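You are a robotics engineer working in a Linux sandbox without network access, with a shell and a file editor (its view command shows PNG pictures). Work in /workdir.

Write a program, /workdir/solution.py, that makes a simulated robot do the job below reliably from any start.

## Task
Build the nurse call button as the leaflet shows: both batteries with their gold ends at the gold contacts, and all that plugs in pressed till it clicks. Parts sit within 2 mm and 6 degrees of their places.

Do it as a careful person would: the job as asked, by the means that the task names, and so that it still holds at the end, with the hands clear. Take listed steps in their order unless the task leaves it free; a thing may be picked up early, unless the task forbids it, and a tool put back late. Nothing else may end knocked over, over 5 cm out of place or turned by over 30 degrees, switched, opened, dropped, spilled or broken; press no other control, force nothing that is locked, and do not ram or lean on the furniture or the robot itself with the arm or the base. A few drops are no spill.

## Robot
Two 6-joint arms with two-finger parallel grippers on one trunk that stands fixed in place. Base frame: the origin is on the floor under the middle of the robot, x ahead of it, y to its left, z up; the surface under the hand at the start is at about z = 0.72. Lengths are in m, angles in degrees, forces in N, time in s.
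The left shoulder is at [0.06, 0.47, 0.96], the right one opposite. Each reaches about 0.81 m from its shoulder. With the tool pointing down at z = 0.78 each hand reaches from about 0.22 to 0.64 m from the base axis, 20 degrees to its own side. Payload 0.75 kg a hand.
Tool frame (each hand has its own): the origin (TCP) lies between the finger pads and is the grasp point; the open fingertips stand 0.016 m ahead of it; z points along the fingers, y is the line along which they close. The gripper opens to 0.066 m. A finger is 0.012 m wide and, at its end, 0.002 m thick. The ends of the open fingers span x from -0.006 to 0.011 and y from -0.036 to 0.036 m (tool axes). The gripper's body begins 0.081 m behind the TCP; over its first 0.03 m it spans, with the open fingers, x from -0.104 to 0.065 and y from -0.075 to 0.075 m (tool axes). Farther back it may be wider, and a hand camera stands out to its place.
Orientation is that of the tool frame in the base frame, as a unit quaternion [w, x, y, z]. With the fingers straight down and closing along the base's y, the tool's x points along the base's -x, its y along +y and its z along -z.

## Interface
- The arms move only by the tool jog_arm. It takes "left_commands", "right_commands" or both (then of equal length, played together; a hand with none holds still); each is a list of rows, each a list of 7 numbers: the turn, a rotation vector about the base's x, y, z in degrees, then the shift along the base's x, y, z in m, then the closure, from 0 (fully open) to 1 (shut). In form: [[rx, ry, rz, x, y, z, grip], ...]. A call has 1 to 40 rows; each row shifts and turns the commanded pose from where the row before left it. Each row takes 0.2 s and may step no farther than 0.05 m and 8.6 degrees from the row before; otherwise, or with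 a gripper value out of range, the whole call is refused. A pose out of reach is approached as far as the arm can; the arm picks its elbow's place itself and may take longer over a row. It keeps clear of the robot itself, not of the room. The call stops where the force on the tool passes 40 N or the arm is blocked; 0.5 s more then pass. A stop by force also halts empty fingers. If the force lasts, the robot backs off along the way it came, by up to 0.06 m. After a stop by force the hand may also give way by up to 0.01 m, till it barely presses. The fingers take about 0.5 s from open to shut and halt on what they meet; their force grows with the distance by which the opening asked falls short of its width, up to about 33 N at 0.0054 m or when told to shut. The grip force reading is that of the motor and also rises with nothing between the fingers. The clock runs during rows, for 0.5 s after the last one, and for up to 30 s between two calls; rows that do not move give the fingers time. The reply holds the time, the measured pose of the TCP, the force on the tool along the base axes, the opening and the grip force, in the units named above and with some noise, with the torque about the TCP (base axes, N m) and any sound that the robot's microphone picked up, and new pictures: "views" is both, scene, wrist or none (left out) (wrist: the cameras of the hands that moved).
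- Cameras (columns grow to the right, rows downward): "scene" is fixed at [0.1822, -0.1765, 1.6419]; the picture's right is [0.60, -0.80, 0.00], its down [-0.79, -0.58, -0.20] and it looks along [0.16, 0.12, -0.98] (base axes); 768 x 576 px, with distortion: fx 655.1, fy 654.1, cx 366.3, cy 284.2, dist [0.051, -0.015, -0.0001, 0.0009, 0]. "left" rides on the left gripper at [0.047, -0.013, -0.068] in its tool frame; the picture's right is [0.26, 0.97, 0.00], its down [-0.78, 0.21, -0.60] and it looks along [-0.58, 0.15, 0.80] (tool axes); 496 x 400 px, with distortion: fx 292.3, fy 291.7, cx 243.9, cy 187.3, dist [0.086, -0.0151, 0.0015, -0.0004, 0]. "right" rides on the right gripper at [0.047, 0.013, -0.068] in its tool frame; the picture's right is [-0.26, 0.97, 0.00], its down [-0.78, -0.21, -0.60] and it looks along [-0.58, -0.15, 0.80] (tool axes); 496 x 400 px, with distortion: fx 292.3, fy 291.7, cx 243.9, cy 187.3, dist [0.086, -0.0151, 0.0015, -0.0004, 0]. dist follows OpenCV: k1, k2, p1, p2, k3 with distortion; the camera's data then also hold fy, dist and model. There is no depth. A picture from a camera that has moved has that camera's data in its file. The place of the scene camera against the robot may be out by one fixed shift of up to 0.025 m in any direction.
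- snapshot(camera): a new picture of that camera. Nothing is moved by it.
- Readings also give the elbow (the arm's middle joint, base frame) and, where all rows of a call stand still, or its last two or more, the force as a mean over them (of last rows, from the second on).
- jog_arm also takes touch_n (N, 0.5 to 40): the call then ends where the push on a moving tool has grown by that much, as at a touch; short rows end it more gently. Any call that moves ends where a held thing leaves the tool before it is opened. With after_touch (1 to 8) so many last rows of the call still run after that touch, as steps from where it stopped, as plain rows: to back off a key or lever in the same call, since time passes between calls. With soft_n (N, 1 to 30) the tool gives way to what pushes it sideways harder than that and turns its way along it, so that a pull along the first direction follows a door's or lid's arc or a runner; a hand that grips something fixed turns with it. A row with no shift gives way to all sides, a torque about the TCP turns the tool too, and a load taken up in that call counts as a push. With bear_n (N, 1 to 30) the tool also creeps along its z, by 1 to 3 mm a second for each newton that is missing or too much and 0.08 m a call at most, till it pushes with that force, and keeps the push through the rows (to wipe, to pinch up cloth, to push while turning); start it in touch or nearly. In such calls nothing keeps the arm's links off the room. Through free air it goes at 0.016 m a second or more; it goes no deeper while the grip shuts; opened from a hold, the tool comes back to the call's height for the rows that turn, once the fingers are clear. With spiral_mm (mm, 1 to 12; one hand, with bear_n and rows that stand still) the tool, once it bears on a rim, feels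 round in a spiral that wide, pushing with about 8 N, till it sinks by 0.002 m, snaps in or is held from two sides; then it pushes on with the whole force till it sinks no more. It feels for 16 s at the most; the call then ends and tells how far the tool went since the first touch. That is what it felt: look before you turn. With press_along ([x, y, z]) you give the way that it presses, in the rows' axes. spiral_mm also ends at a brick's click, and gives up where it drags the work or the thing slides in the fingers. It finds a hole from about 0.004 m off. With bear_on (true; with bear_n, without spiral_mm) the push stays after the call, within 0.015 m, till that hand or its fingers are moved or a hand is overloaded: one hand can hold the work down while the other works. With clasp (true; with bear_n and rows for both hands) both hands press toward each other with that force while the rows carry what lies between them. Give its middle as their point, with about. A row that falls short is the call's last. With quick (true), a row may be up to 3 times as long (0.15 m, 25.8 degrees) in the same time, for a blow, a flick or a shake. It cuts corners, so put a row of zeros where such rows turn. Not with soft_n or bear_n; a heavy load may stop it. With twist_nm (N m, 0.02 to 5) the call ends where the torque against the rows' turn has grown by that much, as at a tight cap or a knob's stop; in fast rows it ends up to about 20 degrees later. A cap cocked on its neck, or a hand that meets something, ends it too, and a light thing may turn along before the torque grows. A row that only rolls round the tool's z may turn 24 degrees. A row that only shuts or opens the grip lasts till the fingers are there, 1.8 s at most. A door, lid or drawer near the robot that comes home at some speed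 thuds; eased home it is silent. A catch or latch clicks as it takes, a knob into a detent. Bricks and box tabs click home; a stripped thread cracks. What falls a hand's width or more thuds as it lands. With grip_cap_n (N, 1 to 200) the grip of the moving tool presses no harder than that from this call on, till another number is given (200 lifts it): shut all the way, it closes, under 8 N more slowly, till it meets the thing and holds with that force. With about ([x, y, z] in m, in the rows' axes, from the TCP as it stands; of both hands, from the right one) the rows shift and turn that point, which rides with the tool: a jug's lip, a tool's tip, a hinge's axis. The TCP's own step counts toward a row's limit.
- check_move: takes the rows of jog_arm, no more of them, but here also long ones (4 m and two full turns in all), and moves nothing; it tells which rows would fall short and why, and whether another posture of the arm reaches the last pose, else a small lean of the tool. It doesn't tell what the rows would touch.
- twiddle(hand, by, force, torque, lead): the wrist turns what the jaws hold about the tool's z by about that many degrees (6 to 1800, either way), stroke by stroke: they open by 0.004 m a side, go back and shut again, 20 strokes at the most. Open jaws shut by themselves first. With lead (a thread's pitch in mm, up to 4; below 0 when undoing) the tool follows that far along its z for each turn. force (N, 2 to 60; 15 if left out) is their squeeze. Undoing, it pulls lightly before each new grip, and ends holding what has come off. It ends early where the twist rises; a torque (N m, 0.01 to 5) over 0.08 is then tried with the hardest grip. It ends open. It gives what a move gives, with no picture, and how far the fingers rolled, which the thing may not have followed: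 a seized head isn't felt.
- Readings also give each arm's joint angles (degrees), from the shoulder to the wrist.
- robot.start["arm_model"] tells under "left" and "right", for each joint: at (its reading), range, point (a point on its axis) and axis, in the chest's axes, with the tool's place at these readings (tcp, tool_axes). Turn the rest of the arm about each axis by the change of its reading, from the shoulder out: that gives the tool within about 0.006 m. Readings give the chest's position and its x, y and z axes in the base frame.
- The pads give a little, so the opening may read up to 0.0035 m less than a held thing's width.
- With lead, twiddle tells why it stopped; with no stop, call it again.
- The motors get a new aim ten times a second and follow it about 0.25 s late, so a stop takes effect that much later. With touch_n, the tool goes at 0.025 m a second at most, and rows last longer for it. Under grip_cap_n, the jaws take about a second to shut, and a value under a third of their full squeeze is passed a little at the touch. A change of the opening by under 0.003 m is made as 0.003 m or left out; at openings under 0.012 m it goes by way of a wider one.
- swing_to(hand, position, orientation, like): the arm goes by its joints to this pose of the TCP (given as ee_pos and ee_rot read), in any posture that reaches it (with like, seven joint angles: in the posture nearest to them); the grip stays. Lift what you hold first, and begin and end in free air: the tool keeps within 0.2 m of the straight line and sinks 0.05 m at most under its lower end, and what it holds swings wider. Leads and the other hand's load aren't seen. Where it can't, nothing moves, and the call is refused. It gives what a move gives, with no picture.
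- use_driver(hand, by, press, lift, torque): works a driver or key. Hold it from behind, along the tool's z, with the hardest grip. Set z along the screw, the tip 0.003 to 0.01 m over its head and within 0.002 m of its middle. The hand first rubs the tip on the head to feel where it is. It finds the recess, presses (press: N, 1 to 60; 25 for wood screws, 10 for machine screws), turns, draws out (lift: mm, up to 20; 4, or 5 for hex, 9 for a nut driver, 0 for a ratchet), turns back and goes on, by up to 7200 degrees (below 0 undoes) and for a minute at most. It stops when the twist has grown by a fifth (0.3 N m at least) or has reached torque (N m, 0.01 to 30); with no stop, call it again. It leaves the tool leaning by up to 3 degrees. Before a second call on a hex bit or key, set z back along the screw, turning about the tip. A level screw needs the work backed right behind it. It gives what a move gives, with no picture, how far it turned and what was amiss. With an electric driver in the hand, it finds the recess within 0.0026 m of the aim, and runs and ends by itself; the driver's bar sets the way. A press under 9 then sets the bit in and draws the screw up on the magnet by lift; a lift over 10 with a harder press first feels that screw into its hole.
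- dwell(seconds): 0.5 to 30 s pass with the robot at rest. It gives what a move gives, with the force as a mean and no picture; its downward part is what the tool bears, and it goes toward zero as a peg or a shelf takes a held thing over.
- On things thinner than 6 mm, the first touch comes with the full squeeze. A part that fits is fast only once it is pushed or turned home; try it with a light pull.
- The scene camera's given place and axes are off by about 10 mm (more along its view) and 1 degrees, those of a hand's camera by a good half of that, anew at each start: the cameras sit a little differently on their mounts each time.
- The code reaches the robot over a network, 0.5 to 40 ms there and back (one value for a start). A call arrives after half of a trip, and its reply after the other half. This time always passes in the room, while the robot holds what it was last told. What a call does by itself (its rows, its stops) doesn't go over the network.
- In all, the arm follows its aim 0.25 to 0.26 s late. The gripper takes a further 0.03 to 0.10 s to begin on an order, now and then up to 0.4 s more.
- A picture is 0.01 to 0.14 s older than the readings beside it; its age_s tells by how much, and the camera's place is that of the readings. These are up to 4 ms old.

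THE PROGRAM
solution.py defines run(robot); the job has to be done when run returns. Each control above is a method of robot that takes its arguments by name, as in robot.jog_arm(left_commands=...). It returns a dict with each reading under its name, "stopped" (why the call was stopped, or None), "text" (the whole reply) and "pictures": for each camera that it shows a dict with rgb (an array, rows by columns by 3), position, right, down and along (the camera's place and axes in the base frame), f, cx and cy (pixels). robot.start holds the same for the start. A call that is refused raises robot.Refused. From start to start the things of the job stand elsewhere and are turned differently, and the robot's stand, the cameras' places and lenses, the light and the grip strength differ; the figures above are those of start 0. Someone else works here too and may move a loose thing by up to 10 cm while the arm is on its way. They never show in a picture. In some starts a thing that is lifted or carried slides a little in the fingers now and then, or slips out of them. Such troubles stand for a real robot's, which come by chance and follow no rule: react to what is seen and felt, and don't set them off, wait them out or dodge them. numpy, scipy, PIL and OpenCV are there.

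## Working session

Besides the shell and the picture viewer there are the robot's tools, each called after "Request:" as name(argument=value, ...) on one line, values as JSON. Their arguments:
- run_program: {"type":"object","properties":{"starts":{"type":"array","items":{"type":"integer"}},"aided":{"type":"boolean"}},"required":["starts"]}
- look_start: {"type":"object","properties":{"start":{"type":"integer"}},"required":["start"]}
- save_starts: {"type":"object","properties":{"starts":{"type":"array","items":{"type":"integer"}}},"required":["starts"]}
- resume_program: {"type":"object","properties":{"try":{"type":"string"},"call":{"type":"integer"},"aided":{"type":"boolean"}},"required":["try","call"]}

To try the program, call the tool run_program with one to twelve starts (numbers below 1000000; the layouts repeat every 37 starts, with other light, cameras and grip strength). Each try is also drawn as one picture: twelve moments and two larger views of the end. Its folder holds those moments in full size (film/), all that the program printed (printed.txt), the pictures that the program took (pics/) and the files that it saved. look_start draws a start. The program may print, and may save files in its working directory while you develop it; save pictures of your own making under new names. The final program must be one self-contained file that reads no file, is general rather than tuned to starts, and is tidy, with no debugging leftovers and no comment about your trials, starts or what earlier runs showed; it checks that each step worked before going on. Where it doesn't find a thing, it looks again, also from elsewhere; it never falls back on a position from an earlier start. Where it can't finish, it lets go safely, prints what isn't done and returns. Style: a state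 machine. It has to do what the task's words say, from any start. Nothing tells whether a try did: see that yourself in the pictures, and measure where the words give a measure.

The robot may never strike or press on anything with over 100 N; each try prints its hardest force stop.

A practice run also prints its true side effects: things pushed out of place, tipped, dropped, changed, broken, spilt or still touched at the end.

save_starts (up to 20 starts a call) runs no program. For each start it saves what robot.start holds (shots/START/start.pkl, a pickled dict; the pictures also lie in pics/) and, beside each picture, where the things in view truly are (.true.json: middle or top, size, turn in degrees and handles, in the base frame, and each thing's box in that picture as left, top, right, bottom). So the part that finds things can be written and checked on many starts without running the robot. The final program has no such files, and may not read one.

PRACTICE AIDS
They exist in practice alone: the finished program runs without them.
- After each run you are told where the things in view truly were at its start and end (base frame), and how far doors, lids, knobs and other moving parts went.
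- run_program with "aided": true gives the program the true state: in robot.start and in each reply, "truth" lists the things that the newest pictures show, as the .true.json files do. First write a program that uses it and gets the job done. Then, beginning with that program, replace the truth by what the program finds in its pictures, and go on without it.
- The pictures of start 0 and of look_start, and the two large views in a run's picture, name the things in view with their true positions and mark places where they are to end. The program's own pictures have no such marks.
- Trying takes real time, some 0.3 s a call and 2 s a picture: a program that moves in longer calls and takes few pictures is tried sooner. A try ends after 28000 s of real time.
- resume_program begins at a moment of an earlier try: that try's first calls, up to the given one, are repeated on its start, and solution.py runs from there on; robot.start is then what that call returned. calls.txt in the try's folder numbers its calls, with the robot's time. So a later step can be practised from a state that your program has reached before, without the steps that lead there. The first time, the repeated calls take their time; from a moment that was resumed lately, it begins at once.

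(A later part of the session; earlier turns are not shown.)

```bash
cd /workdir && cat src/j_plan.py
```

```text
# ---------------------------------------------------------------- choosing poses and ways

BODY_POINTS, BODY_CORNERS = skin(HAND_BODY, 14 * MM), np.insert(skin(HAND_BODY[:3], 1), 3, 1, 1)
BOUND_POINTS, BOUND_CORNERS = skin(HAND_BOUNDS, 20 * MM), skin(HAND_BOUNDS, 1)
LOOK_TURNS = np.array([pose(turn=rot_z(yaw * DEG) @ rot_y(pitch * DEG) @ rot_x(roll * DEG) @ DOWN)
                       for yaw in range(0, 360, 15) for pitch in range(-50, 51, 10) for roll in range(-24, 25, 12)])
HEADROOM = 0.038


@functools.lru_cache(maxsize=64)
def hand_points(opening_mm):
    """Points on the hand, and the room that each needs beyond itself."""
    fingers = finger_solids(opening_mm * MM)
    points = np.vstack([skin(fingers[::2], 3 * MM), skin(fingers[1::2], 10 * MM), BODY_POINTS])
    return points, 0.4 * MM + 0.05 * norm((points - FINGERTIP) * (1, 0.5, 1))


def on_platform(points, berth):
    return ((points[..., 0] < PLATFORM_FRONT + berth) & (points[..., 2] < PLATFORM_TOP + berth)).any(-1)


def barred(arm, q):
    """Whether these joint readings would bring the hand too near the robot's own platform."""
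    return on_platform(apply(arm_pose(arm.shoulder, q + sag(q)), BOUND_POINTS), arm.berth)


def lean(tools):
    return np.pi - tilt(tools)


def strain(arm, tools):
    """What it costs the arm to hold these tool poses; infinite where it can't."""
    costs, fine = np.full(tools.shape[:-2], np.inf), lean(tools) < 60 * DEG
    fine[fine] = (tools[fine][:, 2] @ BODY_CORNERS.T).min(1) > TABLE_HEIGHT + 0.012
    tools = tools[fine]
    q = arm.solve(tools)
    room = np.minimum(q - JOINT_LOW, JOINT_HIGH - q) / DEG
    cost = (np.clip(1 - room / (10, 6, 10, 50, 15, 15), 0, 1) ** 2 * (1, 4, 2, 2, 1, 1)).sum(1)
    slant = np.arccos(np.clip(-tools[:, 2, :3] @ arm.belief.value[arm.mount][:3, 2], -1, 1))
    cost += (lean(tools) / (35 * DEG)) ** 2 + (np.maximum(slant - 40 * DEG, 0) / (15 * DEG)) ** 2
    cost += (np.maximum(60 * DEG - q[:, 2], 0) / (14 * DEG)) ** 2 + 0.3 * (q[:, 5] / np.pi) ** 2
    corners = BOUND_CORNERS @ tools[:, :3, :3].swapaxes(1, 2) + tools[:, None, :3, 3]
    costs[fine] = np.where((room > 0).all(1) & ~on_platform(corners, -15 * MM), cost, np.inf)
    return costs


def clearance(bodies, tool, opening, lifts=(0, 0.008, 0.02, 0.04)):
    """The room to spare for the hand at this pose and on its way down to it."""
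    points, margin = hand_points(round(opening / MM))
    points = apply(tool, points)
    return (distances(bodies, np.vstack([points + UP * lift for lift in lifts])) - np.tile(margin, len(lifts))).min()


def cheapest(costs, extra, most, limit=np.inf):
    """The index with the least cost plus `extra(index)`, which is dear to reckon, and that sum."""
    best, least = None, limit
    for index in np.argsort(costs)[:most]:
        if costs[index] >= least:
            break
        total = costs[index] + extra(index)
        if total < least:
            best, least = index, total
    return best, least if best is not None else np.inf


def best_pose(arm, tools, opening, bodies, costs=0, most=24):
    """Which of these tool poses suits the arm best and leaves the hand room, and its cost."""
    def crowding(index):
        room = -np.inf if barred(arm, arm.solve(tools[index])) else clearance(bodies, tools[index], opening) / MM
        return np.inf if room < -1 else 3 * max(1 - room / 5, 0) ** 2 + 8 * max(-room, 0)

    costs = strain(arm, tools) + costs
    fine = np.flatnonzero(costs < np.inf)
    if len(fine):
        points = hand_points(round(opening / MM))[0]
        tips = points[(points[:, 2] > 11 * MM)][::4] @ tools[fine, :3, :3].swapaxes(1, 2) + tools[fine, None, :3, 3]
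        costs[fine[distances(bodies, tips.reshape(-1, 3), MM).reshape(len(fine), -1).min(1) < -0.3 * MM]] = np.inf
    return cheapest(costs, crowding, most)


def gaping(grip, slack):
    return min(grip.width + 2 * slack, WIDEST)


def widest(scene, part, grip, tool, slacks):
    """The opening with the first of these slacks (mm) round the part that leaves the hand at this pose room."""
    openings = [gaping(grip, slack * MM) for slack in slacks]
    rooms = [clearance(scene.obstacles(part), tool, opening) for opening in openings]
    return next(opening for opening, room in zip(openings, rooms) if room >= min(MM, max(rooms) - 0.3 * MM))


def aslant(part, tools):
    """What it costs to push a part home with these tool poses."""
    return (lean(tools) / (17 * DEG)) ** 2 * part.clicks


def free_spots(scene, part):
    """Places on the work board, well apart, where the part can be set down clear of everything else."""
    ground = Ground(scene, part)
    free = (np.abs(ground.height) < MM) & (FIELD_GRID[..., 1] < 0.06)
    room = cv2.distanceTransform(free.astype(np.uint8), cv2.DIST_L2, 5) * CELL - 0.8 * part.radius
    grid = apply(ground.frame, FIELD_GRID)
    score = np.where(room > 8 * MM, np.minimum(room, 0.03) - 0.05 * norm(grid - scene.seat(part)[:3, 3]), -np.inf)
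    spots = []
    while score.max() > -np.inf and len(spots) < 14:
        spots.append(grid.reshape(-1, 3)[score.argmax()])
        score[norm(grid - spots[-1]) < 0.055] = -np.inf
    return spots


def rests(scene, part):
    """Poses in which the part may be set down, upright or on its way there, and what each costs."""
    angles = [angle for angle in (0, 90, 180) if angle * DEG < 45 * DEG + tilt(scene.pose(part)) * part.topples]
    ways = [pose(-R @ part.centre - UP * ((part.points - part.centre) @ R[2]).min(), R)
            for _, choices in tilted_turns(angles, part.alike) for R in choices]
    places = np.array([pose(spot) @ way for spot in free_spots(scene, part) for way in ways]).reshape(-1, 4, 4)
    return places, 2.0 * (tilt(places) > DEG)


def leeway(rot, fees, shift=0):
    """Small moves of the tool, with what each costs: none, turns about its fingertips by these angles either way,
    and a shift along its x either way."""
    fees = {0: 0} | fees | {-angle: fee for angle, fee in fees.items()}
    moves = [(pose(FINGERTIP, rot(angle * DEG)) @ pose(-FINGERTIP), fee) for angle, fee in fees.items()]
    moves += [(pose((x, 0, 0)), 1.5) for x in (-shift, shift) if shift]
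    return [np.array(column) for column in zip(*moves)]


class Reach:
    """What it costs each hold, an arm with a grip, to have a part at each of some places. Whether the hand has room
    there is dear to reckon: it counts as `untried` till it is checked."""

    def __init__(self, part, bodies, holds, places, slack, play=leeway(rot_x, {}), fee=None, untried=0):
        self.part, self.bodies, self.holds, self.places, self.slack = part, bodies, holds, places, slack
        self.play, self.fee, self.choice = play, fee or (lambda tools: 0), {}
        self.cost = np.zeros((len(holds), len(places))) + untried
        for row, (arm, grip) in zip(self.cost, holds):
            tools, fees = self.options(grip, places)
            row += (strain(arm, tools) + fees).min((1, 2))

    def options(self, grip, places):
        tools = places[:, None, None] @ ((self.part.alike @ grip.tool)[:, None] @ self.play[0])
        return tools, self.play[1] + self.fee(tools) + np.zeros(tools.shape[:3])

    def check(self, hold, place):
        """Puts the true cost in; returns whether that was there already."""
        if (hold, place) in self.choice:
            return True
        arm, grip = self.holds[hold]
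        tools, fees = self.options(grip, self.places[[place]])
        index, self.cost[hold, place] = best_pose(arm, tools.reshape(-1, 4, 4), gaping(grip, self.slack), self.bodies, fees.ravel(), 12)
        spin, play = divmod(index or 0, len(self.play[0]))
        self.choice[hold, place] = self.part.alike[spin], self.play[0][play]
        return False


class Plan:
    """The cheapest way to bring a part to its place. A hand takes it as it lies, or has it already as `held`; as
    often as need be it is set down at a rest and taken anew, for a `detour` each time. Going straight to the place
    costs `doubt`, and `luck` shuffles the choice after a setback."""

    def __init__(self, scene, part, luck, detour, doubt, held=None):
        self.holds = holds = [(arm, grip) for arm in scene.rig.arms for grip in part.grips] + ([held] if held else [])
        reach = functools.partial(Reach, part, scene.obstacles(part), holds)
        self.fees, self.detour, self.doubt = [grip.cost for _, grip in holds] + luck(len(holds)), detour, doubt
        rolls = {angle: (angle / 3.8) ** 2 for angle in part.rolls if not part.clicked}
        spins = luck((len(part.alike), 1))
        self.first = reach(scene.pose(part)[None], 3.5 * MM, leeway(rot_x, rolls, 3 * MM), lambda tools: spins)
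        if held:
            self.first.cost[:], self.first.cost[-1], self.first.choice[len(holds) - 1, 0] = np.inf, -self.fees[-1], None
        tips = [rot(sign * angle * DEG) for angle in (4, 8) for sign in (-1, 1) for rot in (rot_x, rot_y)] * (len(rolls) * part.topples > 0)
        seats = scene.seat(part) @ np.array([pose(turn=R) for R in [np.eye(3)] + tips])
        self.last = reach(seats, 3 * MM, fee=lambda tools: aslant(part, tools))
        self.tipped = (tilt(inv(scene.seat(part)) @ seats) / (3 * DEG)) ** 2
        self.cost, self.steps = self.search(0)
        if self.cost > detour + 3 and not part.clicked:
            places, self.resting = rests(scene, part)
            drops = {12: 1, 24: 3.5} if part.topples and tilt(scene.pose(part)) > 10 * DEG else {}
            if len(places):
                self.leave = reach(pose(3 * MM * UP) @ places, 1.5 * MM, leeway(rot_y, drops), untried=0.5)
                self.take = reach(places, 3.5 * MM, untried=1)
                self.take.cost[len(holds) - bool(held):] = np.inf
                self.cost, self.steps = min((self.cost, self.steps), self.search(3), key=lambda plan: plan[0])

    def search(self, relays):
        """The cost and steps of the best way with so many rests at most, checked step by step till all hold."""
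        for _ in range(1500):
            ends, onward = [self.last.cost + self.tipped], []
            for _ in range(relays):
                onward.append(self.take.cost + (self.fees + ends[-1].min(1))[:, None])
                ends.append(self.leave.cost + onward[-1].min(0) + self.resting + self.detour)
            totals = self.first.cost[:, 0] + self.fees + [end.min(1) for end in ends]
            totals[0] += self.doubt
            count, hold = np.unravel_index(totals.argmin(), totals.shape)
            if totals[count, hold] == np.inf:
                break
            steps = [(self.first, hold, 0)]
            for k in range(count, 0, -1):
                rest = ends[k][hold].argmin()
                steps.append((self.leave, hold, rest))
                hold = onward[k - 1][:, rest].argmin()
                steps.append((self.take, hold, rest))
            steps.append((self.last, hold, ends[0][hold].argmin()))
            if all([table.check(hold, place) for table, hold, place in steps]):
                return totals.min(), steps
        return np.inf, None

    def step(self, index):
        """A step's arm and grip, the pose that the part has there, and how the tool is turned from the grip."""
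        table, hold, place = self.steps[index]
        spin, play = table.choice[hold, place]
        return *self.holds[hold], table.places[place] @ spin, play


def let_down(scene, arm, part, opening):
    """Where the held part comes to be if the upright hand puts it on a free spot, however it holds the part."""
    hold = scene.belief.value[part]
    upright = pose(UP * max(apply(hold, part.points)[:, 2].max(), FINGERTIP[2] + 2 * MM), DOWN)
    tools = np.array([pose(spot) @ spin @ upright for spot in free_spots(scene, part) for spin in turns(12)]).reshape(-1, 4, 4)
    index, _ = best_pose(arm, tools, opening, scene.obstacles(part), most=200)
    if index is None:
        raise Trouble(f"there is no place to set the {part.name} down")
    return tools[index] @ hold


def vantage(scene, arms, spot, distance, direction=UP):
    """An arm and a pose for its tool from which its camera sees the spot, from about that distance and direction."""
    bodies, floor, options, costs = scene.obstacles(), scene.pose(scene.mat)[2, 3], [], []
    for arm in arms:
        mount = scene.belief.value[arm.mount]
        for aim, stretch in itertools.product((-0.25, 0), (1, 1.2, 1.5)):
            ray = mount[:3, :3] @ unit(np.array([0, aim, 1]))
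            tools = LOOK_TURNS.copy()
            tools[:, :3, 3] = spot - tools[:, :3, :3] @ (mount[:3, 3] + ray * distance * stretch)
            askew = norm(tools[:, :3, :3] @ ray + unit(direction)) / 0.3
            cost = 0.4 * strain(arm, tools) + askew ** 2 + 4 * (stretch - 1) + 0.5 * norm(arm.solve(tools) - arm.joints)
            costs.append(np.where(tools[:, 2, 3] > floor + HEADROOM + 0.016, cost, np.inf))
            options += [(arm, tool) for tool in tools]

    def hindrance(index):
        arm, tool = options[index]
        eye, points = apply(tool, scene.belief.value[arm.mount][:3, 3]), apply(tool, hand_points(round(WIDEST / MM))[0])
        if barred(arm, arm.solve(tool)) or points[:, 2].min() < floor + HEADROOM or distances(bodies, points).min() < 0.016:
            return np.inf
        return 6 * (cast(bodies, eye, unit(spot - eye)[None])[0][0] < norm(spot - eye) - 0.025)

    index, _ = cheapest(np.concatenate(costs), hindrance, 1500)
    if index is None:
        raise Trouble("no hand can look there")
    return options[index]


def parking(arm):
    return pose(arm.shoulder + (0.2, 0, -0.01), DOWN)


def between(a, b):
    """Joint readings from a to b that keep the wrist on a straight line and turn the hand evenly."""
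    ends = [pose(apply(arm_pose(0, q), -HAND * UP) + HAND * UP) for q in (a, b)]
    count = int(max(norm(gap(*ends)) / 0.025, *np.abs(b - a) / (np.array([3.5, 3.5, 3.5, 6, 6, 7]) * DEG))) + 2
    path, straight = np.linspace(a, b, count), arm_joints(0, np.linspace(*ends, count))
    path[:, 4] = np.clip(path[:, 4] + (path - straight)[:, 1:3].sum(1), JOINT_LOW[4] - JOINT_SPARE[4], JOINT_HIGH[4] + JOINT_SPARE[4])
    path[:, :3] = straight[:, :3]
    return path


def route(scene, arm, goal):
    """Joint readings that take the tool to `goal`: up, across at a height that clears everything, and down."""
    here, floor = arm.tool(), scene.pose(scene.mat)[2, 3]
    points = hand_points(round(arm.opening / MM))[0][::2]
    if arm.held:
        points = np.vstack([points, apply(scene.belief.value[arm.held], arm.held.points)])
    bodies = scene.obstacles(arm.held, *[part for part in scene.parts if part.seated and part.host is arm.held])
    lows = [apply(T, points)[:, 2].min() for T in (here, goal)]
    for height in max(floor + HEADROOM + 4 * MM, min(lows)) + np.array([0, 0.015, 0.03, 0.05, 0.08, 0.12, 0.16, 0.2]):
        ends = [raised(T, max(height - low, 0)) for T, low in zip((here, goal), lows)]
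        across = between(*[arm.reach(T) for T in ends])
        swept = np.vstack([apply(arm.tool(q), points) for q in across])
        room = min(0.012, *(distances(bodies, apply(T, points)).min() - MM for T in ends))
        if (swept[:, 2].min() > floor + HEADROOM - 2 * MM and distances(bodies, swept).min() > max(room, 4 * MM)
                and not any(barred(arm, q) for q in across[1:-1])):
            down = [arm.reach(nudge(ends[1], gap(goal, ends[1]) * k / 4)) for k in range(5) if lows[1] < height]
            return arm.line(ends[0], 0.015) + list(across) + down
    raise Trouble(f"there is no free way for the {arm.side} arm")


def go(scene, arm, goal):
    if not arm.anchored:
        clear = max(scene.pose(scene.mat)[2, 3] + 0.09 - arm.tool()[2, 3], 0)
        arm.rise(clear)
        arm.anchor(raised(arm.tool(), 0.01))
    arm.follow(route(scene, arm, goal))


def park(scene, arm):
    if norm(gap(parking(arm), arm.tool())[:3]) > 0.04:
        go(scene, arm, parking(arm))


def travel(scene, arm, goal):
    """Takes one arm's tool to `goal`, with the other arm out of the way."""
    for other in scene.rig.arms:
        if other is not arm:
            park(scene, other)
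    go(scene, arm, goal)
```

```bash
cd /workdir && cat src/k_job.py
```

```text
# ---------------------------------------------------------------- the job

MOST_SETBACKS = 16
GRIP_FORCES, FINGERTIP_FORCES = (4, 8, 12, 16, 19, 22, 25, 27), (5, 10, 15, 19, 23, 26, 29, 32)
PRESS_OPENING = 8 * MM
# Where a part is aimed at one attempt after the other, in the tool's axes; a hand's camera judges x least well.
AIMS = np.array([(0, 0, 0), (-0.7, 0, 0), (1.2, 0, 0), (-1.6, 0, 0), (0, 1, 0), (0, -1, 0)]) * MM


def insertion_failed(heights):
    """Whether more force has stopped bringing a part deeper although it is not in, or the fingers slip past it."""
    on_rim = len(heights) > 3 and heights[-3] - heights[-1] < 0.5 * MM and heights[-1] > -1.5 * MM
    return on_rim or heights[-1] < -7 * MM


def press_failed(heights):
    """Whether the fingertips stay too high for a part that is in its place, or have come down beside it."""
    return len(heights) > 3 and heights[-1] > 5.5 * MM or heights[-1] < -4.5 * MM


class Job:
    """The state machine. Each state is a method that returns the next one; any Trouble leads to `recover`."""

    def __init__(self, robot):
        self.rig = Rig(robot)
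        self.scene, self.random = Scene(self.rig), np.random.default_rng(0)
        self.arm, self.part, self.grip, self.roll, self.target = self.rig.arms[0], None, None, None, None
        self.setbacks = self.relays = self.misses = self.touches = self.doubt = 0
        self.surveyed = self.perched = False
        self.cover, self.done, self.to_inspect = self.scene.parts[-1].host, [], []

    def run(self):
        state = self.get_ready
        while state:
            try:
                state = state()
            except Trouble as trouble:
                print(f"Setback: {trouble}.")
                self.setbacks += 1
                if isinstance(trouble, Slip) and self.arm.held:
                    self.lose()
                state = self.recover if self.setbacks <= MOST_SETBACKS else self.finish

    # ---- states

    def get_ready(self):
        for arm in self.rig.arms:
            self.scene.view(arm, self.rig.robot.start["pictures"][arm.side])
        return self.find_board

    def find_board(self):
        """Looks from above; failing that, again with the arms drawn back, and then with the hands' cameras."""
        camera = ("scene", "scene", "left", "right")[self.setbacks % 4]
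        for arm in self.rig.arms if self.setbacks else ():
            arm.anchor(parking(arm))
        mat = find_work_board(View(self.rig.call("snapshot", camera=camera)["pictures"][camera]))
        if mat is None:
            raise Trouble(f"the {camera} camera does not show the work board")
        self.scene.begin(mat)
        return self.survey

    def survey(self):
        """Each hand looks over its half of the work board, which also shows how its joint readings err."""
        scene, votes = self.scene, 0
        for arm, side in zip(self.rig.arms, (-1, 1)):
            tied = 0
            for x, y, distance in ((0.2, -0.05, 0.29), (0.1, -0.11, 0.24), (0.02, 0, 0.19)):
                view = self.observe(apply(scene.pose(scene.mat), (side * x, y, 0)), distance, arms=[arm], tries=30)
                if any(view.tied):
                    tied, votes = tied + 1, votes + leaflet_votes(scene, view)
                    place_leaflet(scene, votes)
                    review(scene, view)
            if not tied:
                raise Trouble(f"the {arm.side} hand does not find the work board")
        self.surveyed = True
        return self.next_part

    def next_part(self):
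        """Takes up the leaflet's next part. The circuit board is checked again after each part that it takes, and
        before the cover so is each part that the cover will hide."""
        parts, last = self.scene.parts, self.part
        part = next((part for part in parts if not part.seated), None)
        if last and last.seated and last not in self.done:
            self.done.append(last)
            self.to_inspect += parts[:parts.index(part)] if part is self.cover else [last.host] * (last.host is parts[0])
        inspect = len(self.to_inspect) > 0 and (last.seated or part is not last)
        if inspect:
            part = self.to_inspect.pop(0)
            part.seated = False
        if part is not self.part or inspect:
            self.part, self.setbacks, self.relays, self.touches = part, 0, 0, 0
        return self.finish if part is None else self.inspect if inspect else self.examine if part.known else self.search

    def search(self):
        """Looks where the part has been least looked for, then follows up its best likeness."""
        scene, part = self.scene, self.part
        grid = apply(scene.pose(scene.mat), FIELD_GRID[5::10, 5::10]).reshape(-1, 3)
        part.unseen = np.ones(len(grid)) * part.unseen / np.mean(part.unseen)
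        if part.sure:
            part.unseen += 8 * np.exp(-(norm(grid - scene.centre(part)) / 0.1) ** 2)
            part.sure = False
        for _ in range(3):
            best = (np.exp(-(norm(grid[:, None] - grid) / 0.07) ** 2) @ part.unseen).argmax()
            view = self.observe(grid[best], 0.2, self.askew(0.25))
            missed = np.clip((norm(grid - view.camera[:3, 3]) / 0.33) ** 6, 0.03, 0.8)
            part.unseen *= np.where(view.sees(grid, scene.bodies(), 30), missed, 1)
            part.unseen[norm(grid - grid[best]) < 0.04] *= 0.3
            review(scene, view)
            if part.known:
                return self.examine
        lead = best_lead(scene, part)
        if lead is None:
            part.ruled_out.clear()
            part.leads.clear()
            raise Trouble(f"the {part.name} is nowhere to be seen")
        scene.put(part, lead, spread(3, 5))
        return self.examine

    def examine(self):
        """Looks at the part from nearby, and from two more sides where its attitude is not plain."""
        scene, part = self.scene, self.part
        spot, distance = scene.centre(part), 0.118 + 1.5 * part.radius
        views = [self.observe(spot, distance, self.askew(0.12 * min(self.setbacks, 3)))]
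        part.known = locate(scene, part, views, spot, FAINT)
        T = scene.pose(part)
        if part.known and (part.shiny or not part.sure or tilt(T) > 20 * DEG):
            lying = 20 * DEG < tilt(T) < 160 * DEG
            axis = np.cross(UP, T[:3, 1]) + 0.1 * T[:3, 2] if part.shiny else T[:3, 2 if lying else 0]
            views += [self.observe(scene.centre(part), distance, UP + side * unit(axis * (1, 1, 0))) for side in (-0.85, 0.85)]
            part.known = locate(scene, part, views, scene.centre(part), (LIKELY + FOUND) / 2)
        if not part.known:
            part.ruled_out.append(spot)
            review(scene, views[0])
            raise Trouble(f"the {part.name} is not where it was")
        part.leads.clear()
        scene.track(views[-1], part)
        review(scene, views[0], part)
        return self.decide

    def decide(self):
        """Is the part home, in its place but askew or not yet pushed home, or still to be fetched?"""
        part = self.part
        aside, height, lean, turn = self.offset()
        part.clicked &= aside < 6 * MM
        if part.clicked:
            part.seated = abs(turn) < 3.2 * DEG or not part.topples or self.touches >= 3
        elif not part.clicks:
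            part.seated = aside < 1.6 * MM and height < 2 * MM and max(lean, abs(turn)) < 4 * DEG
        elif aside < 3 * MM and height < part.entry and max(lean, abs(turn)) < 15 * DEG and not self.perched:
            if self.touches < 4:
                return self.press
            part.seated = height < 2 * MM
        return self.next_part if part.seated else self.plan

    def plan(self):
        """Chooses hand and grip: straight to the part's place, or by way of rests where it can be taken anew."""
        part = self.part
        self.doubt = 0 if part.flat or part.clicked else 2.5
        self.misses, self.perched, self.touches = 0, False, self.touches + 1 if part.clicked else 0
        plan = self.best_plan()
        if not plan.steps:
            raise Trouble(f"no hand can take the {part.name} as it lies")
        self.arm, self.grip, self.scene.belief.value[part], self.roll = plan.step(0)
        return self.pick

    def pick(self):
        scene, part, arm, grip = self.scene, self.part, self.arm, self.grip

        def above(height):
            return raised(scene.pose(part) @ grip.tool @ self.roll, height)

        top = apply(scene.pose(part), part.points)[:, 2].max() - apply(above(0), FINGERTIP)[2]
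        arm.opening = WIDEST
        travel(scene, arm, above(top + 0.035))
        self.watch()
        arm.opening = widest(scene, part, grip, above(0), (7, 5, 3.5))
        arm.move(above(top + 0.007))
        self.watch()
        arm.settle(above(top + 0.003), 0.9 * MM)
        arm.move(above(0), 0.004)
        if norm(arm.settle(above(0), 0.6 * MM, 5)) > 3 * MM:
            raise Trouble(f"the fingers do not get round the {part.name}")
        arm.grip(max(grip.width - 7 * MM, 0))
        scene.take(arm, part, grip)
        if not self.holding():
            self.release()
            raise Trouble(f"the fingers did not close on the {part.name} as they should")
        if part.clicked:
            return self.straighten
        arm.rise(0.03)
        return self.deliver

    def straighten(self):
        """Turns a part that has clicked in askew, without lifting it."""
        scene, part = self.scene, self.part
        try:
            self.arm.move(nudge(scene.pose(part), np.r_[0, 0, 0, -UP * self.offset()[3]]) @ inv(scene.belief.value[part]))
        finally:
            self.release()
        return self.check

    def deliver(self):
        """Chooses where the part goes, as it now sits in the hand."""
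        scene, part, hold = self.scene, self.part, copy.copy(self.grip)
        if not self.watch() or self.misses == len(AIMS):
            self.doubt = np.inf
        hold.tool = inv(scene.belief.value[part])
        plan = self.best_plan((self.arm, hold))
        if not plan.steps:
            return self.put_away
        *_, place, play = plan.step(1)
        if len(plan.steps) == 2:
            self.target = inv(scene.seat(part)) @ place
            return self.approach
        self.target = inv(scene.pose(scene.mat)) @ place @ hold.tool @ play @ inv(hold.tool)
        self.target[2, 3] -= apply(self.target, part.points)[:, 2].min()
        return self.set_down

    def put_away(self):
        """Chooses a place for the held part that needs no knowledge of how it sits in the hand."""
        scene = self.scene
        self.target = inv(scene.pose(scene.mat)) @ let_down(scene, self.arm, self.part, gaping(self.grip, 1.5 * MM))
        return self.set_down

    def set_down(self):
        scene, arm = self.scene, self.arm

        def above(height):
            return raised(scene.pose(scene.mat) @ self.target, height) @ inv(scene.belief.value[self.part])

        travel(scene, arm, above(0.015))
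        self.watch()
        if norm(arm.settle(above(0.004), MM, 3)) > 5 * MM and self.setbacks < MOST_SETBACKS:
            raise Trouble(f"the {self.part.name} cannot be brought down there")
        arm.press(above(0), (2,), lambda heights: False)
        self.release()
        self.relays += 1
        self.setbacks += 1
        return self.examine

    def approach(self):
        travel(self.scene, self.arm, self.over_place(self.part.entry + 0.028))
        self.watch()
        return self.insert

    def insert(self):
        """Lines the part up with its place and pushes it in; where it meets the rim, aims anew."""
        part, arm = self.part, self.arm
        arm.move(self.over_place(part.entry + 0.005), 0.006)
        if not self.watch() and self.misses:
            return self.put_away
        T = self.over_place(part.entry + 1.2 * MM)
        if norm(gap(T, arm.tool())[3:]) > 8 * DEG or norm(arm.settle(T, 0.35 * MM)[:2]) > 2.5 * MM:
            self.misses += 1
            raise Trouble(f"the {part.name} cannot be lined up with its place")
        forces = (3, 6) if not part.clicks else GRIP_FORCES[:5] if part.topples else GRIP_FORCES
        self.push(self.over_place(min(part.entry - 2.5 * MM, 3.5 * MM) * part.clicks), forces, insertion_failed)
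        if part.clicked or self.watch() and self.stands_in_place():
            self.release()
            return self.check
        self.misses += 1
        if self.misses == len(AIMS):
            raise Trouble(f"the {part.name} does not go in")
        return self.insert

    def press(self):
        """Pushes the part home with the fingertips."""
        scene, part = self.scene, self.part
        x = (0, 0.55, -0.45)[self.touches % 3] * part.radius * (not part.topples)
        top = part.points[norm(part.points[:, :2]) > 0.49 * PRESS_OPENING, 2].max()
        touches = np.array([grip.tool for grip in grips(0, (x / MM, 0, top / MM), range(0, 360, 15), lean=54)])
        tools, bodies = scene.seat(part) @ touches, scene.obstacles(part)
        (index, _), arm = min(((best_pose(arm, tools, PRESS_OPENING, bodies, aslant(part, tools), 200), arm)
                               for arm in self.rig.arms), key=lambda option: option[0][1])
        self.touches += 1
        if index is None:
            raise Trouble(f"no hand can press the {part.name}")
        height = max(self.offset()[1], 0)
        self.arm, arm.opening = arm, PRESS_OPENING
        travel(scene, arm, raised(tools[index], height + 0.018))
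        scene.look(arm)
        arm.settle(raised(scene.seat(part) @ touches[index], height + 0.007), 0.6 * MM)
        self.perched = self.push(scene.seat(part) @ touches[index], FINGERTIP_FORCES, press_failed) and not part.clicked
        arm.rise(0.03)
        if self.perched:
            scene.put(part, raised(scene.seat(part), part.entry), spread(1.5, 4), part.host)
            raise Trouble(f"the {part.name} does not stand as it should to be pushed home")
        return self.check

    def check(self):
        """Looks whether the part that the hand has just left sits in its place."""
        self.arm.grip(WIDEST, 0.03)
        seen = self.seen_in_place(self.scene.look(self.arm))
        return self.decide if seen and (self.part.clicked or self.stands_in_place()) else self.inspect

    def inspect(self):
        """The same from above, and if need be from other sides."""
        part = self.part
        if part.clicked:
            self.scene.put(part, self.scene.seat(part), spread(0.5, 1), part.host)
        for slant in (0, 0.25, 0.35):
            if self.seen_in_place(self.observe(self.scene.centre(part), 0.11 + part.radius, self.askew(slant))):
                return self.decide
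        return self.examine

    def recover(self):
        """Gets the hand clear of the work and takes the job up again."""
        if not self.surveyed:
            return self.find_board
        arm = self.arm
        if arm.held and arm.held.clicked:
            self.scene.let_go(arm.held)
        if not arm.held and arm.opening < arm.gap - 2 * MM:
            arm.grip(min(arm.gap + 6 * MM, WIDEST))
        low = self.scene.pose(self.scene.mat)[2, 3] + 0.06 - apply(arm.tool(), FINGERTIP)[2]
        if low > 0:
            arm.rise(min(low, 0.015) if arm.held else low)
        return self.deliver if arm.held else self.next_part

    def finish(self):
        for step in (self.empty_hand, *[functools.partial(park, self.scene, arm) for arm in self.rig.arms]):
            for _ in range(3 * self.surveyed):
                try:
                    step()
                    break
                except Trouble as trouble:
                    print(f"Setback: {trouble}.")
        left = [part.name for part in self.scene.parts if not part.seated]
        silent = [part.name for part in self.scene.parts if part.seated and part.clicks and not part.clicked]
        print(f"Not done: {', '.join(left)} not fitted." if left else "The call button is built.")
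        if silent:
            print(f"Not sure: no click was heard from {', '.join(silent)}.")

    # ---- steps that the states share

    def observe(self, spot, distance, direction=UP, arms=None, tries=4):
        self.arm, tool = vantage(self.scene, arms or self.rig.arms, spot, distance, direction)
        self.arm.opening = WIDEST
        travel(self.scene, self.arm, tool)
        return self.scene.survey(self.arm, tries)

    def best_plan(self, held=None):
        luck = functools.partial(self.random.exponential, 0.4 * min(self.setbacks, 5))
        return Plan(self.scene, self.part, luck, 2 + 2 * self.relays, self.doubt, held)

    def askew(self, amount):
        return UP + self.random.normal(0, amount, 3) * (1, 1, 0)

    def watch(self):
        """Looks where the part is now, before the fingers or between them; returns whether that shows."""
        scene, part = self.scene, self.part
        if part.holder and not self.holding(4 * MM):
            raise Slip(f"the {part.name} is no longer in the hand")
        view = scene.look(self.arm)
        for amount in (0.7, 4):
            if part.holder:
                scene.slide(part, amount)
            else:
                scene.belief.loosen(part, spread((amount, amount, amount / 3), (0, 0, amount)))
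            if scene.track(view, part, 10).good:
                return True
        if not part.holder:
            raise Trouble(f"the {part.name} is not where it was")
        return False

    def seen_in_place(self, view):
        scene, part = self.scene, self.part
        home = part.clicked or not part.clicks
        height = 0 if home else np.clip(self.offset()[1], 0, part.entry)
        noise = spread((0.6, 0.6, 1 if part.clicked else 2), (1.5, 1.5, 4) if home else 3)
        scene.put(part, raised(scene.seat(part), height), noise, part.host)
        part.flat = part.sure = False
        result = scene.track(view, part, 10)
        return result.good and (home or result.support > 0.7 and self.offset()[1] > -2 * MM)

    def stands_in_place(self):
        """Whether the part is far enough in its place to stay there by itself."""
        aside, height, lean, _ = self.offset()
        return aside < 3 * MM and -3 * MM < height < self.part.steady and lean < (12 if self.part.clicks else 3) * DEG

    def holding(self, tolerance=2.2 * MM):
        return abs(self.arm.gap + 1.1 * MM - self.grip.width) < tolerance

    def offset(self):
        """How far the part is beside and above its place, and how far it leans and is turned from it."""
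        part, T = self.part, self.scene.pose(self.part)
        seats = self.scene.seat(part) @ part.alike
        seat = seats[np.argmax((seats[:, :3, :3] * T[:3, :3]).sum((1, 2)))]
        shift = apply(T - seat, part.centre)
        turn = seat[:3, :3].T @ gap(T, seat)[3:]
        if len(part.alike) > 4:
            turn -= unit(rotvec(part.alike[1])) * (unit(rotvec(part.alike[1])) @ turn)
        turn = seat[:3, :3] @ turn
        return norm(shift[:2]), shift[2], norm(turn[:2]), turn[2]

    def over_place(self, height):
        """The tool's pose that holds the part so high over its place."""
        scene, part = self.scene, self.part
        return raised(scene.seat(part) @ self.target, height) @ inv(scene.belief.value[part]) @ pose(AIMS[self.misses])

    def push(self, T, forces, stuck):
        """Pushes until there is a click or the heights show the part to be `stuck`, which is returned."""
        clicks = self.rig.clicks
        try:
            return stuck(self.arm.press(T, forces, lambda heights: self.rig.clicks > clicks or stuck(heights)))
        finally:
            self.part.clicked |= self.rig.clicks > clicks
            self.scene.jostle()

    def release(self):
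        self.scene.let_go(self.part)
        self.arm.grip(widest(self.scene, self.part, self.grip, self.arm.tool(), (8, 6, 4.5, 3.5, 2.5)))
        self.arm.rise(0.032)

    def lose(self):
        """Takes a part that has left the fingers to lie below them."""
        scene, part = self.scene, self.part
        centre, turn = scene.centre(part), scene.pose(part)[:3, :3]
        centre[2] = min(centre[2], Ground(scene, part).rest(part, centre, turn)[0])
        scene.put(part, pose(centre - turn @ part.centre, turn), spread(5, 5))

    def empty_hand(self):
        if self.arm.held:
            self.put_away()()


def run(robot):
    Job(robot).run()
```

```bash
cd /workdir && cat src/i_find.py; cat t2.py t22.py
```

```text
# ---------------------------------------------------------------- finding things

FIELD, CELL = np.array([[-360, -216], [360, 124]]) * MM, 2 * MM
FIELD_GRID = np.stack(np.meshgrid(*[np.arange(low, high, CELL) for low, high in FIELD.T], [0.0]), -1)[:, :, 0]
ALONG_LEAFLET = np.arange(-0.29, 0.29, CELL)
PATCH_HALF, EDGE_LEVEL, EDGE_WEIGHT = 32, 0.08, 3.0
PATCH_GRID = np.stack(np.meshgrid(*[np.arange(-PATCH_HALF, PATCH_HALF + 1.0)] * 2, [1]), -1)[:, :, 0]
FAINT, LIKELY, FOUND, SURE, CERTAIN = 0.35, 0.55, 0.85, 1.1, 1.5
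SPINS_OF_RADIO = pose(RADIO[0].frame[:3, 3]) @ turns(4, rot_y) @ pose(-RADIO[0].frame[:3, 3])


def find_work_board(view):
    """The work board's frame from a picture of the whole table, as the place where a rectangle of its size is
    most purple against its surroundings; None if its edges are not there."""
    height, cell = TABLE_HEIGHT + MAT_THICKNESS * MM, 5 * MM
    purple = np.clip(tints(view.rgb)[..., 1:].sum(2), -0.2, 0.6)
    grid = np.stack([*np.meshgrid(*[np.arange(-0.7, 0.7, cell)] * 2), np.zeros((280, 280))], -1)
    inner = np.rint(2 * MAT[0].half[:2] / cell).astype(int)
    best, middle = -np.inf, None
    for yaw in np.arange(-180, 0, 2.5) * DEG:
        frame = pose((0.4, 0, height), rot_z(yaw))
        flat = view.sample(view.project(apply(frame, grid)), purple)
        score = 2 * cv2.boxFilter(flat, -1, tuple(inner), normalize=False) - cv2.boxFilter(flat, -1, tuple(inner + 16), normalize=False)
        score -= np.median(flat) * (2 * inner.prod() - (inner + 16).prod())
        if score.max() > best:
            best, middle = score.max(), frame @ pose(grid.reshape(-1, 3)[score.argmax()])
    frame = middle @ pose(-MAT[0].frame[:3, 3] * (1, 1, 0))
    result = fit(view, MAT, [], frame, np.linalg.inv(spread(15, (1, 1, 3))), (14, 8, 5, 3))
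    level = pose((*result.frame[:2, 3], height), rot_z(np.arctan2(result.frame[1, 0], result.frame[0, 0])))
    return level if result.support > 0.4 else None


def leaflet_votes(scene, view):
    """How much the picture speaks for paper rather than table at each place along the leaflet's foot."""
    sheet = scene.pose(scene.mat) @ pose(LEAFLET_PLACE) @ LEAFLET[0].frame
    points = apply(sheet, np.stack(np.meshgrid(ALONG_LEAFLET, 0, np.arange(-0.14, -0.09, 0.005)), -1)[0])
    seen = view.sees(points.reshape(-1, 3), []).reshape(points.shape[:2])
    return ((view.sample(view.project(points), view.unlike[PAINT["table"]]) - 0.5) * seen).mean(1)


def place_leaflet(scene, votes):
    shifts = np.arange(-0.06, 0.06, CELL)
    fits = (np.abs(ALONG_LEAFLET - shifts[:, None]) < LEAFLET[0].half[0]) @ votes - np.abs(shifts)
    scene.leaflet.place = pose(LEAFLET_PLACE + (shifts[fits.argmax()], 0, 0))


class Ground:
    """How high the known things stand above the work board's top, over the field where parts may lie."""

    def __init__(self, scene, *without):
        self.frame = scene.pose(scene.mat)
        eye = apply(self.frame, 100 * UP)
        ways = apply(self.frame, FIELD_GRID).reshape(-1, 3) - eye
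        depth = cast(scene.bodies(scene.leaflet, *without)[:-1], eye, unit(ways))[0]
        self.height = np.maximum(norm(ways) - depth, -MAT_THICKNESS * MM).reshape(FIELD_GRID.shape[:2])

    def under(self, points):
        cells = np.rint((apply(inv(self.frame), points)[:, :2] - FIELD[0]) / CELL).astype(int)
        column, row = np.clip(cells, 0, np.array(self.height.shape[::-1]) - 1).T
        return self.height[row, column] + self.frame[2, 3]

    def rest(self, part, centre, turn):
        """How high the middle of a part that is so turned comes to lie, and whether the ground is level there."""
        offsets = (part.points - part.centre) @ turn.T
        inner, outer = self.under(centre + offsets * 0.6), self.under(centre + offsets + 4 * MM * unit(offsets))
        return (inner - offsets[:, 2]).max(), np.ptp(outer) < 2 * MM


def attitudes(part):
    """The different ways in which a part may lie: its turns, how unusual they are, and whether it lies on a face."""
    ways = {0: 0, 12: 0.3}
    if part.topples:
        ways = {0: 0, 90: 0.15, 26: 0.25, 64: 0.3} | ({45: 0.25} if part.shiny else {180: 0.15, 118: 0.3, 152: 0.3})
    alike = SPINS_OF_RADIO @ part.alike[:, None] if part.shiny else part.alike
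    return [(choices, ways[angle], angle % 90 == 0) for angle, choices in tilted_turns(ways, alike)]


def doubled(x, y):
    """Directions with their angles doubled, which makes opposite ones the same."""
    return np.stack([x * x - y * y, 2 * x * y], -1)


class Patch:
    """The piece of a picture round a spot, seen square on: how much each pixel speaks for each of the part's paints,
    which way its edges run, and the ray through the middle of the pixels that speak for the part."""

    def __init__(self, scene, view, part, spot):
        view.camera = scene.pose(scene.mat) @ view.local
        self.view, self.part, self.eye = view, part, view.camera[:3, 3]
        self.others = scene.bodies(part) + [(view.fingers, view.camera @ inv(scene.belief.value[view.arm.mount]))]
        far, self.aim = norm(spot - self.eye), unit(spot - self.eye)
        self.pitch = (1.3 * part.radius + 14 * MM) / PATCH_HALF
        side = unit(np.cross(self.aim, view.camera[:3, 1])) * self.pitch / far
        self.axes = np.array([side, np.cross(self.aim, side), self.aim])
        self.rays = unit(PATCH_GRID @ self.axes).reshape(-1, 3)
        pixels = view.project(self.eye + self.rays)
        depth, behind, _ = cast(self.others, self.eye, self.rays)
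        self.free = view.shows(pixels, 0) & (depth > far - part.radius - 10 * MM)
        self.gain = np.maximum(view.evidence(pixels, behind), -0.3 if part.shiny else -1) * self.free
        likely = np.maximum(self.gain[part.paints].max(0) - 0.15, 0)
        for margin in (10, 8, 6, 4, 3, 3):
            weight = likely * (norm(self.rays - self.aim) < (part.radius + margin * MM) / far)
            self.aim = unit(weight @ self.rays + 1e-6 * self.aim)
        self.mass, self.ring = weight.sum(), 2 * np.pi * part.radius * view.focal[0] / far / 3
        scale = self.pitch / far * view.focal[0]
        logs = np.log(cv2.GaussianBlur(view.rgb, (0, 0), 0.5 * max(scale, 1)) + 12)
        logs = view.sample(pixels.reshape(*PATCH_GRID.shape[:2], 2), logs)
        edges = doubled(*np.gradient(logs, axis=(1, 0))).sum(2) / min(scale, 1) ** 2
        edges *= (self.free.reshape(edges.shape[:2]) / (norm(edges) + EDGE_LEVEL ** 2))[..., None]
        self.layers = np.c_[self.gain[part.paints].T, edges.reshape(-1, 2)].astype(np.float32).reshape(*edges.shape[:2], -1)

    def place(self, points):
        """Where points lie in the patch."""
        ways = (points - self.eye) @ np.linalg.inv(self.axes)
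        return ways[..., :2] / ways[..., 2:]

    def match(self, T, reach=0.0):
        """Slides the part's picture at T by up to `reach`; returns the best score for filling the pixels that speak
        for it and for lying along edges, and the ray that the part's middle is then on."""
        paint = cast([(self.part.solids, T)], self.eye, self.rays)[1]
        covered, template = (paint >= 0) & self.free, np.zeros_like(self.layers)
        filling = (paint[covered, None] == self.part.paints) * 2 / (covered.sum() + self.mass + 20)
        template.reshape(len(paint), -1)[covered, :-2] = filling
        points, tangents = plain_outline(self.part.solids, T, self.eye, 1.5 * self.pitch)
        places = self.place(points)
        columns, rows = np.clip(np.rint(places).astype(int) + PATCH_HALF, 0, 2 * PATCH_HALF).T
        np.add.at(template[..., -2:], (rows, columns), doubled(*unit(self.place(points + MM * tangents) - places).T)
                  * -EDGE_WEIGHT / (len(points) + 2 * np.pi * self.part.radius / self.pitch / 1.5))
        n = int(reach / self.pitch) + 1
        scores = cv2.matchTemplate(np.pad(self.layers, ((n, n), (n, n), (0, 0))), template, cv2.TM_CCORR)
        _, score, _, shift = cv2.minMaxLoc(scores)
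        return score, unit(np.r_[self.place(apply(T, self.part.centre)) + shift - n, 1] @ self.axes)


def plain_outline(solids, T, eye, spacing):
    """Points and tangents on those edges of a part at T that the part itself does not hide."""
    found = []
    for solid in (solid for solid in solids if solid.style in (PLAIN, SHINY, HOLLOW)):
        frame, (points, tangents) = T @ solid.frame, outline(solid, apply(inv(T), eye), spacing)
        found.append(np.c_[apply(frame, points * solid.half), unit(tangents * solid.half) @ frame[:3, :3].T])
    points, tangents = np.hsplit(np.vstack(found), 2)
    seen = cast([(solids, T)], eye, unit(points - eye))[0] > norm(points - eye) - 2 * MM
    return points[seen], tangents[seen]


def crossing(eyes, rays, height, weight):
    """The point nearest to these lines of sight, drawn toward the given height."""
    across = np.eye(3) - rays[:, :, None] * rays[:, None]
    return np.linalg.solve(across.sum(0) + weight * np.outer(UP, UP), np.einsum("nij,nj->i", across, eyes) + weight * height * UP)


class Guess:
    """One way in which a part may lie at a spot, and how well that explains the pictures."""

    def __init__(self, patches, ground, spot, turn, oddness, flat):
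        self.patches, self.oddness, self.flat, part = patches, oddness, flat, patches[0].part
        eyes, rays = np.array([(patch.eye, patch.aim) for patch in patches]).swapaxes(0, 1)
        for reach in (None, 0.5 * part.radius + 5 * MM, 1.2 * MM):
            height, level = ground.rest(part, spot, turn)
            self.sure = level and flat
            spot = crossing(eyes, rays, height, 9 if self.sure else 0.05)
            self.pose = pose(spot - turn @ part.centre, turn)
            if reach:
                scores, rays = map(np.array, zip(*[patch.match(self.pose, reach) for patch in patches]))
        self.merit = scores.mean()

    def noise(self, shift, yaw):
        lean = (0.7 if self.sure else 3) if self.flat else 10
        return spread((shift, shift, 0.5 if self.sure else 3), (lean, lean, yaw))

    def refine(self):
        """Fits the outline to one picture after the other, and rates the guess by edges and colours together."""
        part = self.patches[0].part
        prior, scores, self.poses = np.linalg.inv(self.noise(3 + part.radius / MM / 8, 10)), [], []
        for patch in self.patches:
            result = fit(patch.view, part.solids, patch.others, self.pose, prior, (8, 5, 3, 3))
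            self.pose, prior = result.frame, np.linalg.inv(np.linalg.inv(prior + result.information) + spread(0.9, 0.4))
            scores.append(0.6 * (result.agreement / max(patch.ring, 10) + patch.match(self.pose)[0]) - 0.2)
            self.poses.append(self.pose)
        self.merit = np.mean(scores) - self.oddness / len(scores)
        return self

    def face_socket(self):
        """The radio's four long faces have the same outline: turns it so that its foot is the face that shows a
        dark socket, or else the lowest one that no picture shows to be blank."""
        signs = [[socket_sign(patch.view, T @ spin) for patch, T in zip(self.patches, self.poses)] for spin in SPINS_OF_RADIO]
        self.pose = self.pose @ SPINS_OF_RADIO[np.argmax(np.sum(signs, 1) + 0.2 * (self.pose @ SPINS_OF_RADIO)[:, 2, 2])]
        self.signs = signs


def socket_sign(view, T):
    """From -1 to 1, how much a picture speaks for a socket in the foot of a radio at T: by a dark dip both along
    and across that face."""
    facing = -unit(view.camera[:3, 3] - T[:3, 3]) @ T[:3, 2]
    x, y = np.meshgrid(np.arange(-4.5, 4.6, 0.5), np.arange(-8.5, 8.6, 0.5))
    pixels = view.project(apply(T, np.stack([x, y, 0 * x], -1) * MM))
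    if facing < 0.3 or not view.shows(pixels).all():
        return 0
    level = np.log(view.sample(pixels).mean(2) + 8)
    dips = [min(line[:4].max(), line[-4:].max()) - line[3:-3].min() for line in (level[8:-8].mean(0), level[:, 6:-6].mean(1))]
    return np.clip(min(dips) / 0.15 - 1, -1, 1) * min(facing / 0.6, 1)


def identify(scene, part, views, spot):
    """The best guess at how the part lies near the spot, or None if its colours are not there."""
    patches = [patch for patch in (Patch(scene, view, part, spot) for view in views) if patch.mass > 16]
    if not patches:
        return None
    ground, chosen = Ground(scene, part, *[other for other in scene.loose() if other.topples]), []
    for choices, *kind in attitudes(part):
        guesses = sorted((Guess(patches, ground, spot, turn, *kind) for turn in choices), key=lambda guess: -guess.merit)
        chosen += [guess.refine() for guess in guesses[:len(patches) + 1 if part.topples else 4]]
    best = max((guess.refine() for guess in sorted(chosen, key=lambda guess: guess.merit)[-4:]), key=lambda guess: guess.merit)
    if part.shiny:
        best.face_socket()
    best.chosen = chosen
    return best


def locate(scene, part, views, spot, least):
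    """Looks for the part near the spot, and takes it to lie there if the pictures bear that out; a fainter
    likeness is kept as a lead."""
    guess = identify(scene, part, views, spot)
    if guess is None or guess.merit < least:
        if guess and guess.merit > FAINT:
            part.leads.append((guess.merit, guess.pose))
        return False
    scene.put(part, guess.pose, guess.noise(2, 4))
    part.flat, part.sure = guess.flat, guess.sure and guess.merit > SURE
    return True


def sightings(scene, view, part, unexplained):
    """The spots where the picture shows the part's colours although nothing known has them there."""
    grid = apply(scene.pose(scene.mat), FIELD_GRID + UP * part.centre[2])
    pixels = view.project(grid)
    flat = view.sample((pixels - 0.5) / 2, unexplained[part.paints].max(0).clip(0, 1)) * view.shows(pixels, 0)
    score = cv2.GaussianBlur(flat * ((grid - view.camera[:3, 3]) @ view.camera[:3, 2] > 0), (0, 0), part.radius / CELL / 2)
    spots = []
    while score.max() > 0.12 and len(spots) < 3:
        spot = grid.reshape(-1, 3)[score.argmax()]
        score[norm(grid - spot) < 2 * part.radius + 5 * MM] = 0
        if not ruled_out(part, spot):
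            spots.append(spot)
    return spots


def ruled_out(part, spot):
    return any(norm((spot - wrong)[:2]) < 0.012 for wrong in part.ruled_out)


def best_lead(scene, part):
    """The pose of the part's best likeness that has been neither looked into nor explained by another thing."""
    for _, T in sorted(part.leads, key=lambda lead: -lead[0]):
        spot = apply(T, part.centre)
        if not ruled_out(part, spot) and distances(scene.bodies(part, scene.mat), spot[None])[0] > 3 * MM:
            return T
    return None


def review(scene, view, settled=None):
    """Brings the loose parts up to date with a picture: those that should show in it, and those that do so anew.
    The `settled` part is left as it is."""
    view.hide([(view.fingers, view.arm.tool()), (LEAFLET, scene.pose(scene.leaflet))])
    parts = sorted((part for part in scene.loose() if part is not settled), key=lambda part: (part.shiny, -part.radius))
    for part in [part for part in parts if part.known]:
        centre = scene.centre(part)
        if view.sees(centre + 0.6 * part.radius * np.c_[CUBE[::2, :2], np.zeros(4)], scene.bodies(part)).all():
            part.known = locate(scene, part, [view], centre, LIKELY)
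            if part.known:
                parts.remove(part)
    unexplained = None
    for part in sorted(parts, key=lambda part: part.known):
        if unexplained is None:
            pixels, _, behind = view.render(scene.bodies())
            unexplained = view.evidence(pixels, behind)
        least = CERTAIN if part.known else FOUND
        if any(locate(scene, part, [view], spot, least) for spot in sightings(scene, view, part, unexplained)):
            unexplained = None
exec(open('dev.py').read())
from truth import truth
NAMES={'circuit board':'circuit board','round buzzer':'buzzer','signal lamp':'lamp','radio module':'radio','push switch':'switch','battery cell':'battery','call unit cover':'cover','lamp lens':'lens','round call key':'key'}
class R: pass
def setup(s):
    r=R(); r.start=pickle.load(open(f'shots/{s}/start.pkl','rb')); job=Job(r); sc=job.scene; T=truth(s); b=[t for t in T if 'back' in t['name']][0]
    U=pose((*b['centre'][:2],.729),rot_z(b['yaw']*DEG)); sc.begin(U)
    for t in T:
        if 'leaflet' in t['name']: sc.leaflet.place=pose(apply(inv(U),t['centre'])*(1,1,0))
        if t['name'] in NAMES:
            p=[p for p in sc.parts if p.name==NAMES[t['name']] and not p.known][0]; tl=t['tilt'] if p.name!='battery' else 0
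            sc.put(p,pose(t['centre'],rot_z(t['yaw']*DEG)@rot_y(tl*DEG))@pose(-p.centre),spread(1,1)); p.flat=tl%90<3
            if p.name=='radio' and tl>45:
                C=[pose(t['centre'],rot_z((t['yaw']+k)*DEG)@rot_y(tl*DEG))@pose(-p.centre) for k in (0,90)]
                sc.put(p,max(C,key=lambda T:distances([(MAT[:1],U)],apply(T,p.points)).min()),spread(1,1))
    return job
def story(pl):
    if not pl.steps: return '--'
    o=[]
    for k in range(len(pl.steps)):
        tb,h,p=pl.steps[k]
        if tb.choice[h,p] is None: o.append('held'); continue
        arm,g,T,play=pl.step(k); a=norm(rotvec(play))/DEG
        o.append((arm.side[0] if k%2==0 else '>')+'%d'%round(lean(T@g.tool@play)/DEG)+('~%d'%round(a) if a>1 else '')+('t%d'%round(tilt(T)/DEG) if k%2 and tilt(T)>2*DEG else ''))
    return ''.join(o)+' %.0f'%pl.cost
if __name__=='__main__':
  for s in map(int,sys.argv[1:]):
    job=setup(s); sc=job.scene; out=[]; t0=time.time(); luck=functools.partial(job.random.exponential,0)
    for p in sc.parts:
        if p.known:
            t=time.time(); pl=Plan(sc,p,luck,2,2.5*(not p.flat)); t=time.time()-t
            if pl.cost>6 or t>4: out.append(p.name[:4]+('*' if tilt(sc.pose(p))>.1 else '')+' '+story(pl)+(' (%.0fs)'%t if t>4 else ''))
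        sc.put(p,sc.seat(p),spread(1,1)); p.seated=True
    print(s,' | '.join(out),'%.0fs'%(time.time()-t0),flush=True)
exec(open('t2.py').read().split("if __name__")[0])
def why(sc,p,T,op):
    pts,mg=hand_points(round(op/MM)); P=apply(T,pts); best=(9,)
    for t in [t for t in sc.things if t.known and t is not p and t is not sc.leaflet]+['plat','keep']:
        B=[(PLATFORM,pose())] if t=='plat' else [(KEEP_OUT,sc.pose(sc.leaflet))] if t=='keep' else [(t.solids,sc.pose(t))]
        d=distances(B,P)-mg; i=d.argmin(); best=min(best,(d[i],getattr(t,'name',t),(pts[i]/MM).round().tolist()))
    return '%.1f %s %s'%(best[0]/MM,*best[1:])
def table(sc,p,tb,n=5):
    out=[]
    for arm,g in tb.holds:
        tools,fees=tb.options(g,tb.places); c=strain(arm,tools)+fees+g.cost
        for i in zip(*np.nonzero(c<np.inf)): out.append((c[i],arm,g,tools[i],i))
    print(p.name,'U',apply(inv(sc.pose(sc.mat)),sc.centre(p))/MM,'base',sc.centre(p),len(out),'options')
    out=[(c,a,g,T,i,clearance(tb.bodies,T,gaping(g,tb.slack))) for c,a,g,T,i in sorted(out,key=lambda o:o[0])[:300]]
    for c,arm,g,T,i,r in out[:2]+sorted(out,key=lambda o:-o[5])[:n]: print('   %.0f %s w%.0f l%.0f'%(c,arm.side[0],g.width/MM,lean(T)/DEG),np.array(i),'barred' if barred(arm,arm.solve(T)) else '','room %.1f'%(r/MM),why(sc,p,T,gaping(g,tb.slack)),(arm.solve(T)/DEG).round())
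if __name__=='__main__':
  for s in map(int,sys.argv[1:]):
    job=setup(s); sc=job.scene; luck=functools.partial(job.random.exponential,0)
    for p in sc.parts:
        if p.known:
            pl=Plan(sc,p,luck,2,0)
            if not pl.steps: print(s,end=' '); table(sc,p,pl.first if pl.first.cost.min()==np.inf else pl.last,3)
        sc.put(p,sc.seat(p),spread(1,1)); p.seated=True
```

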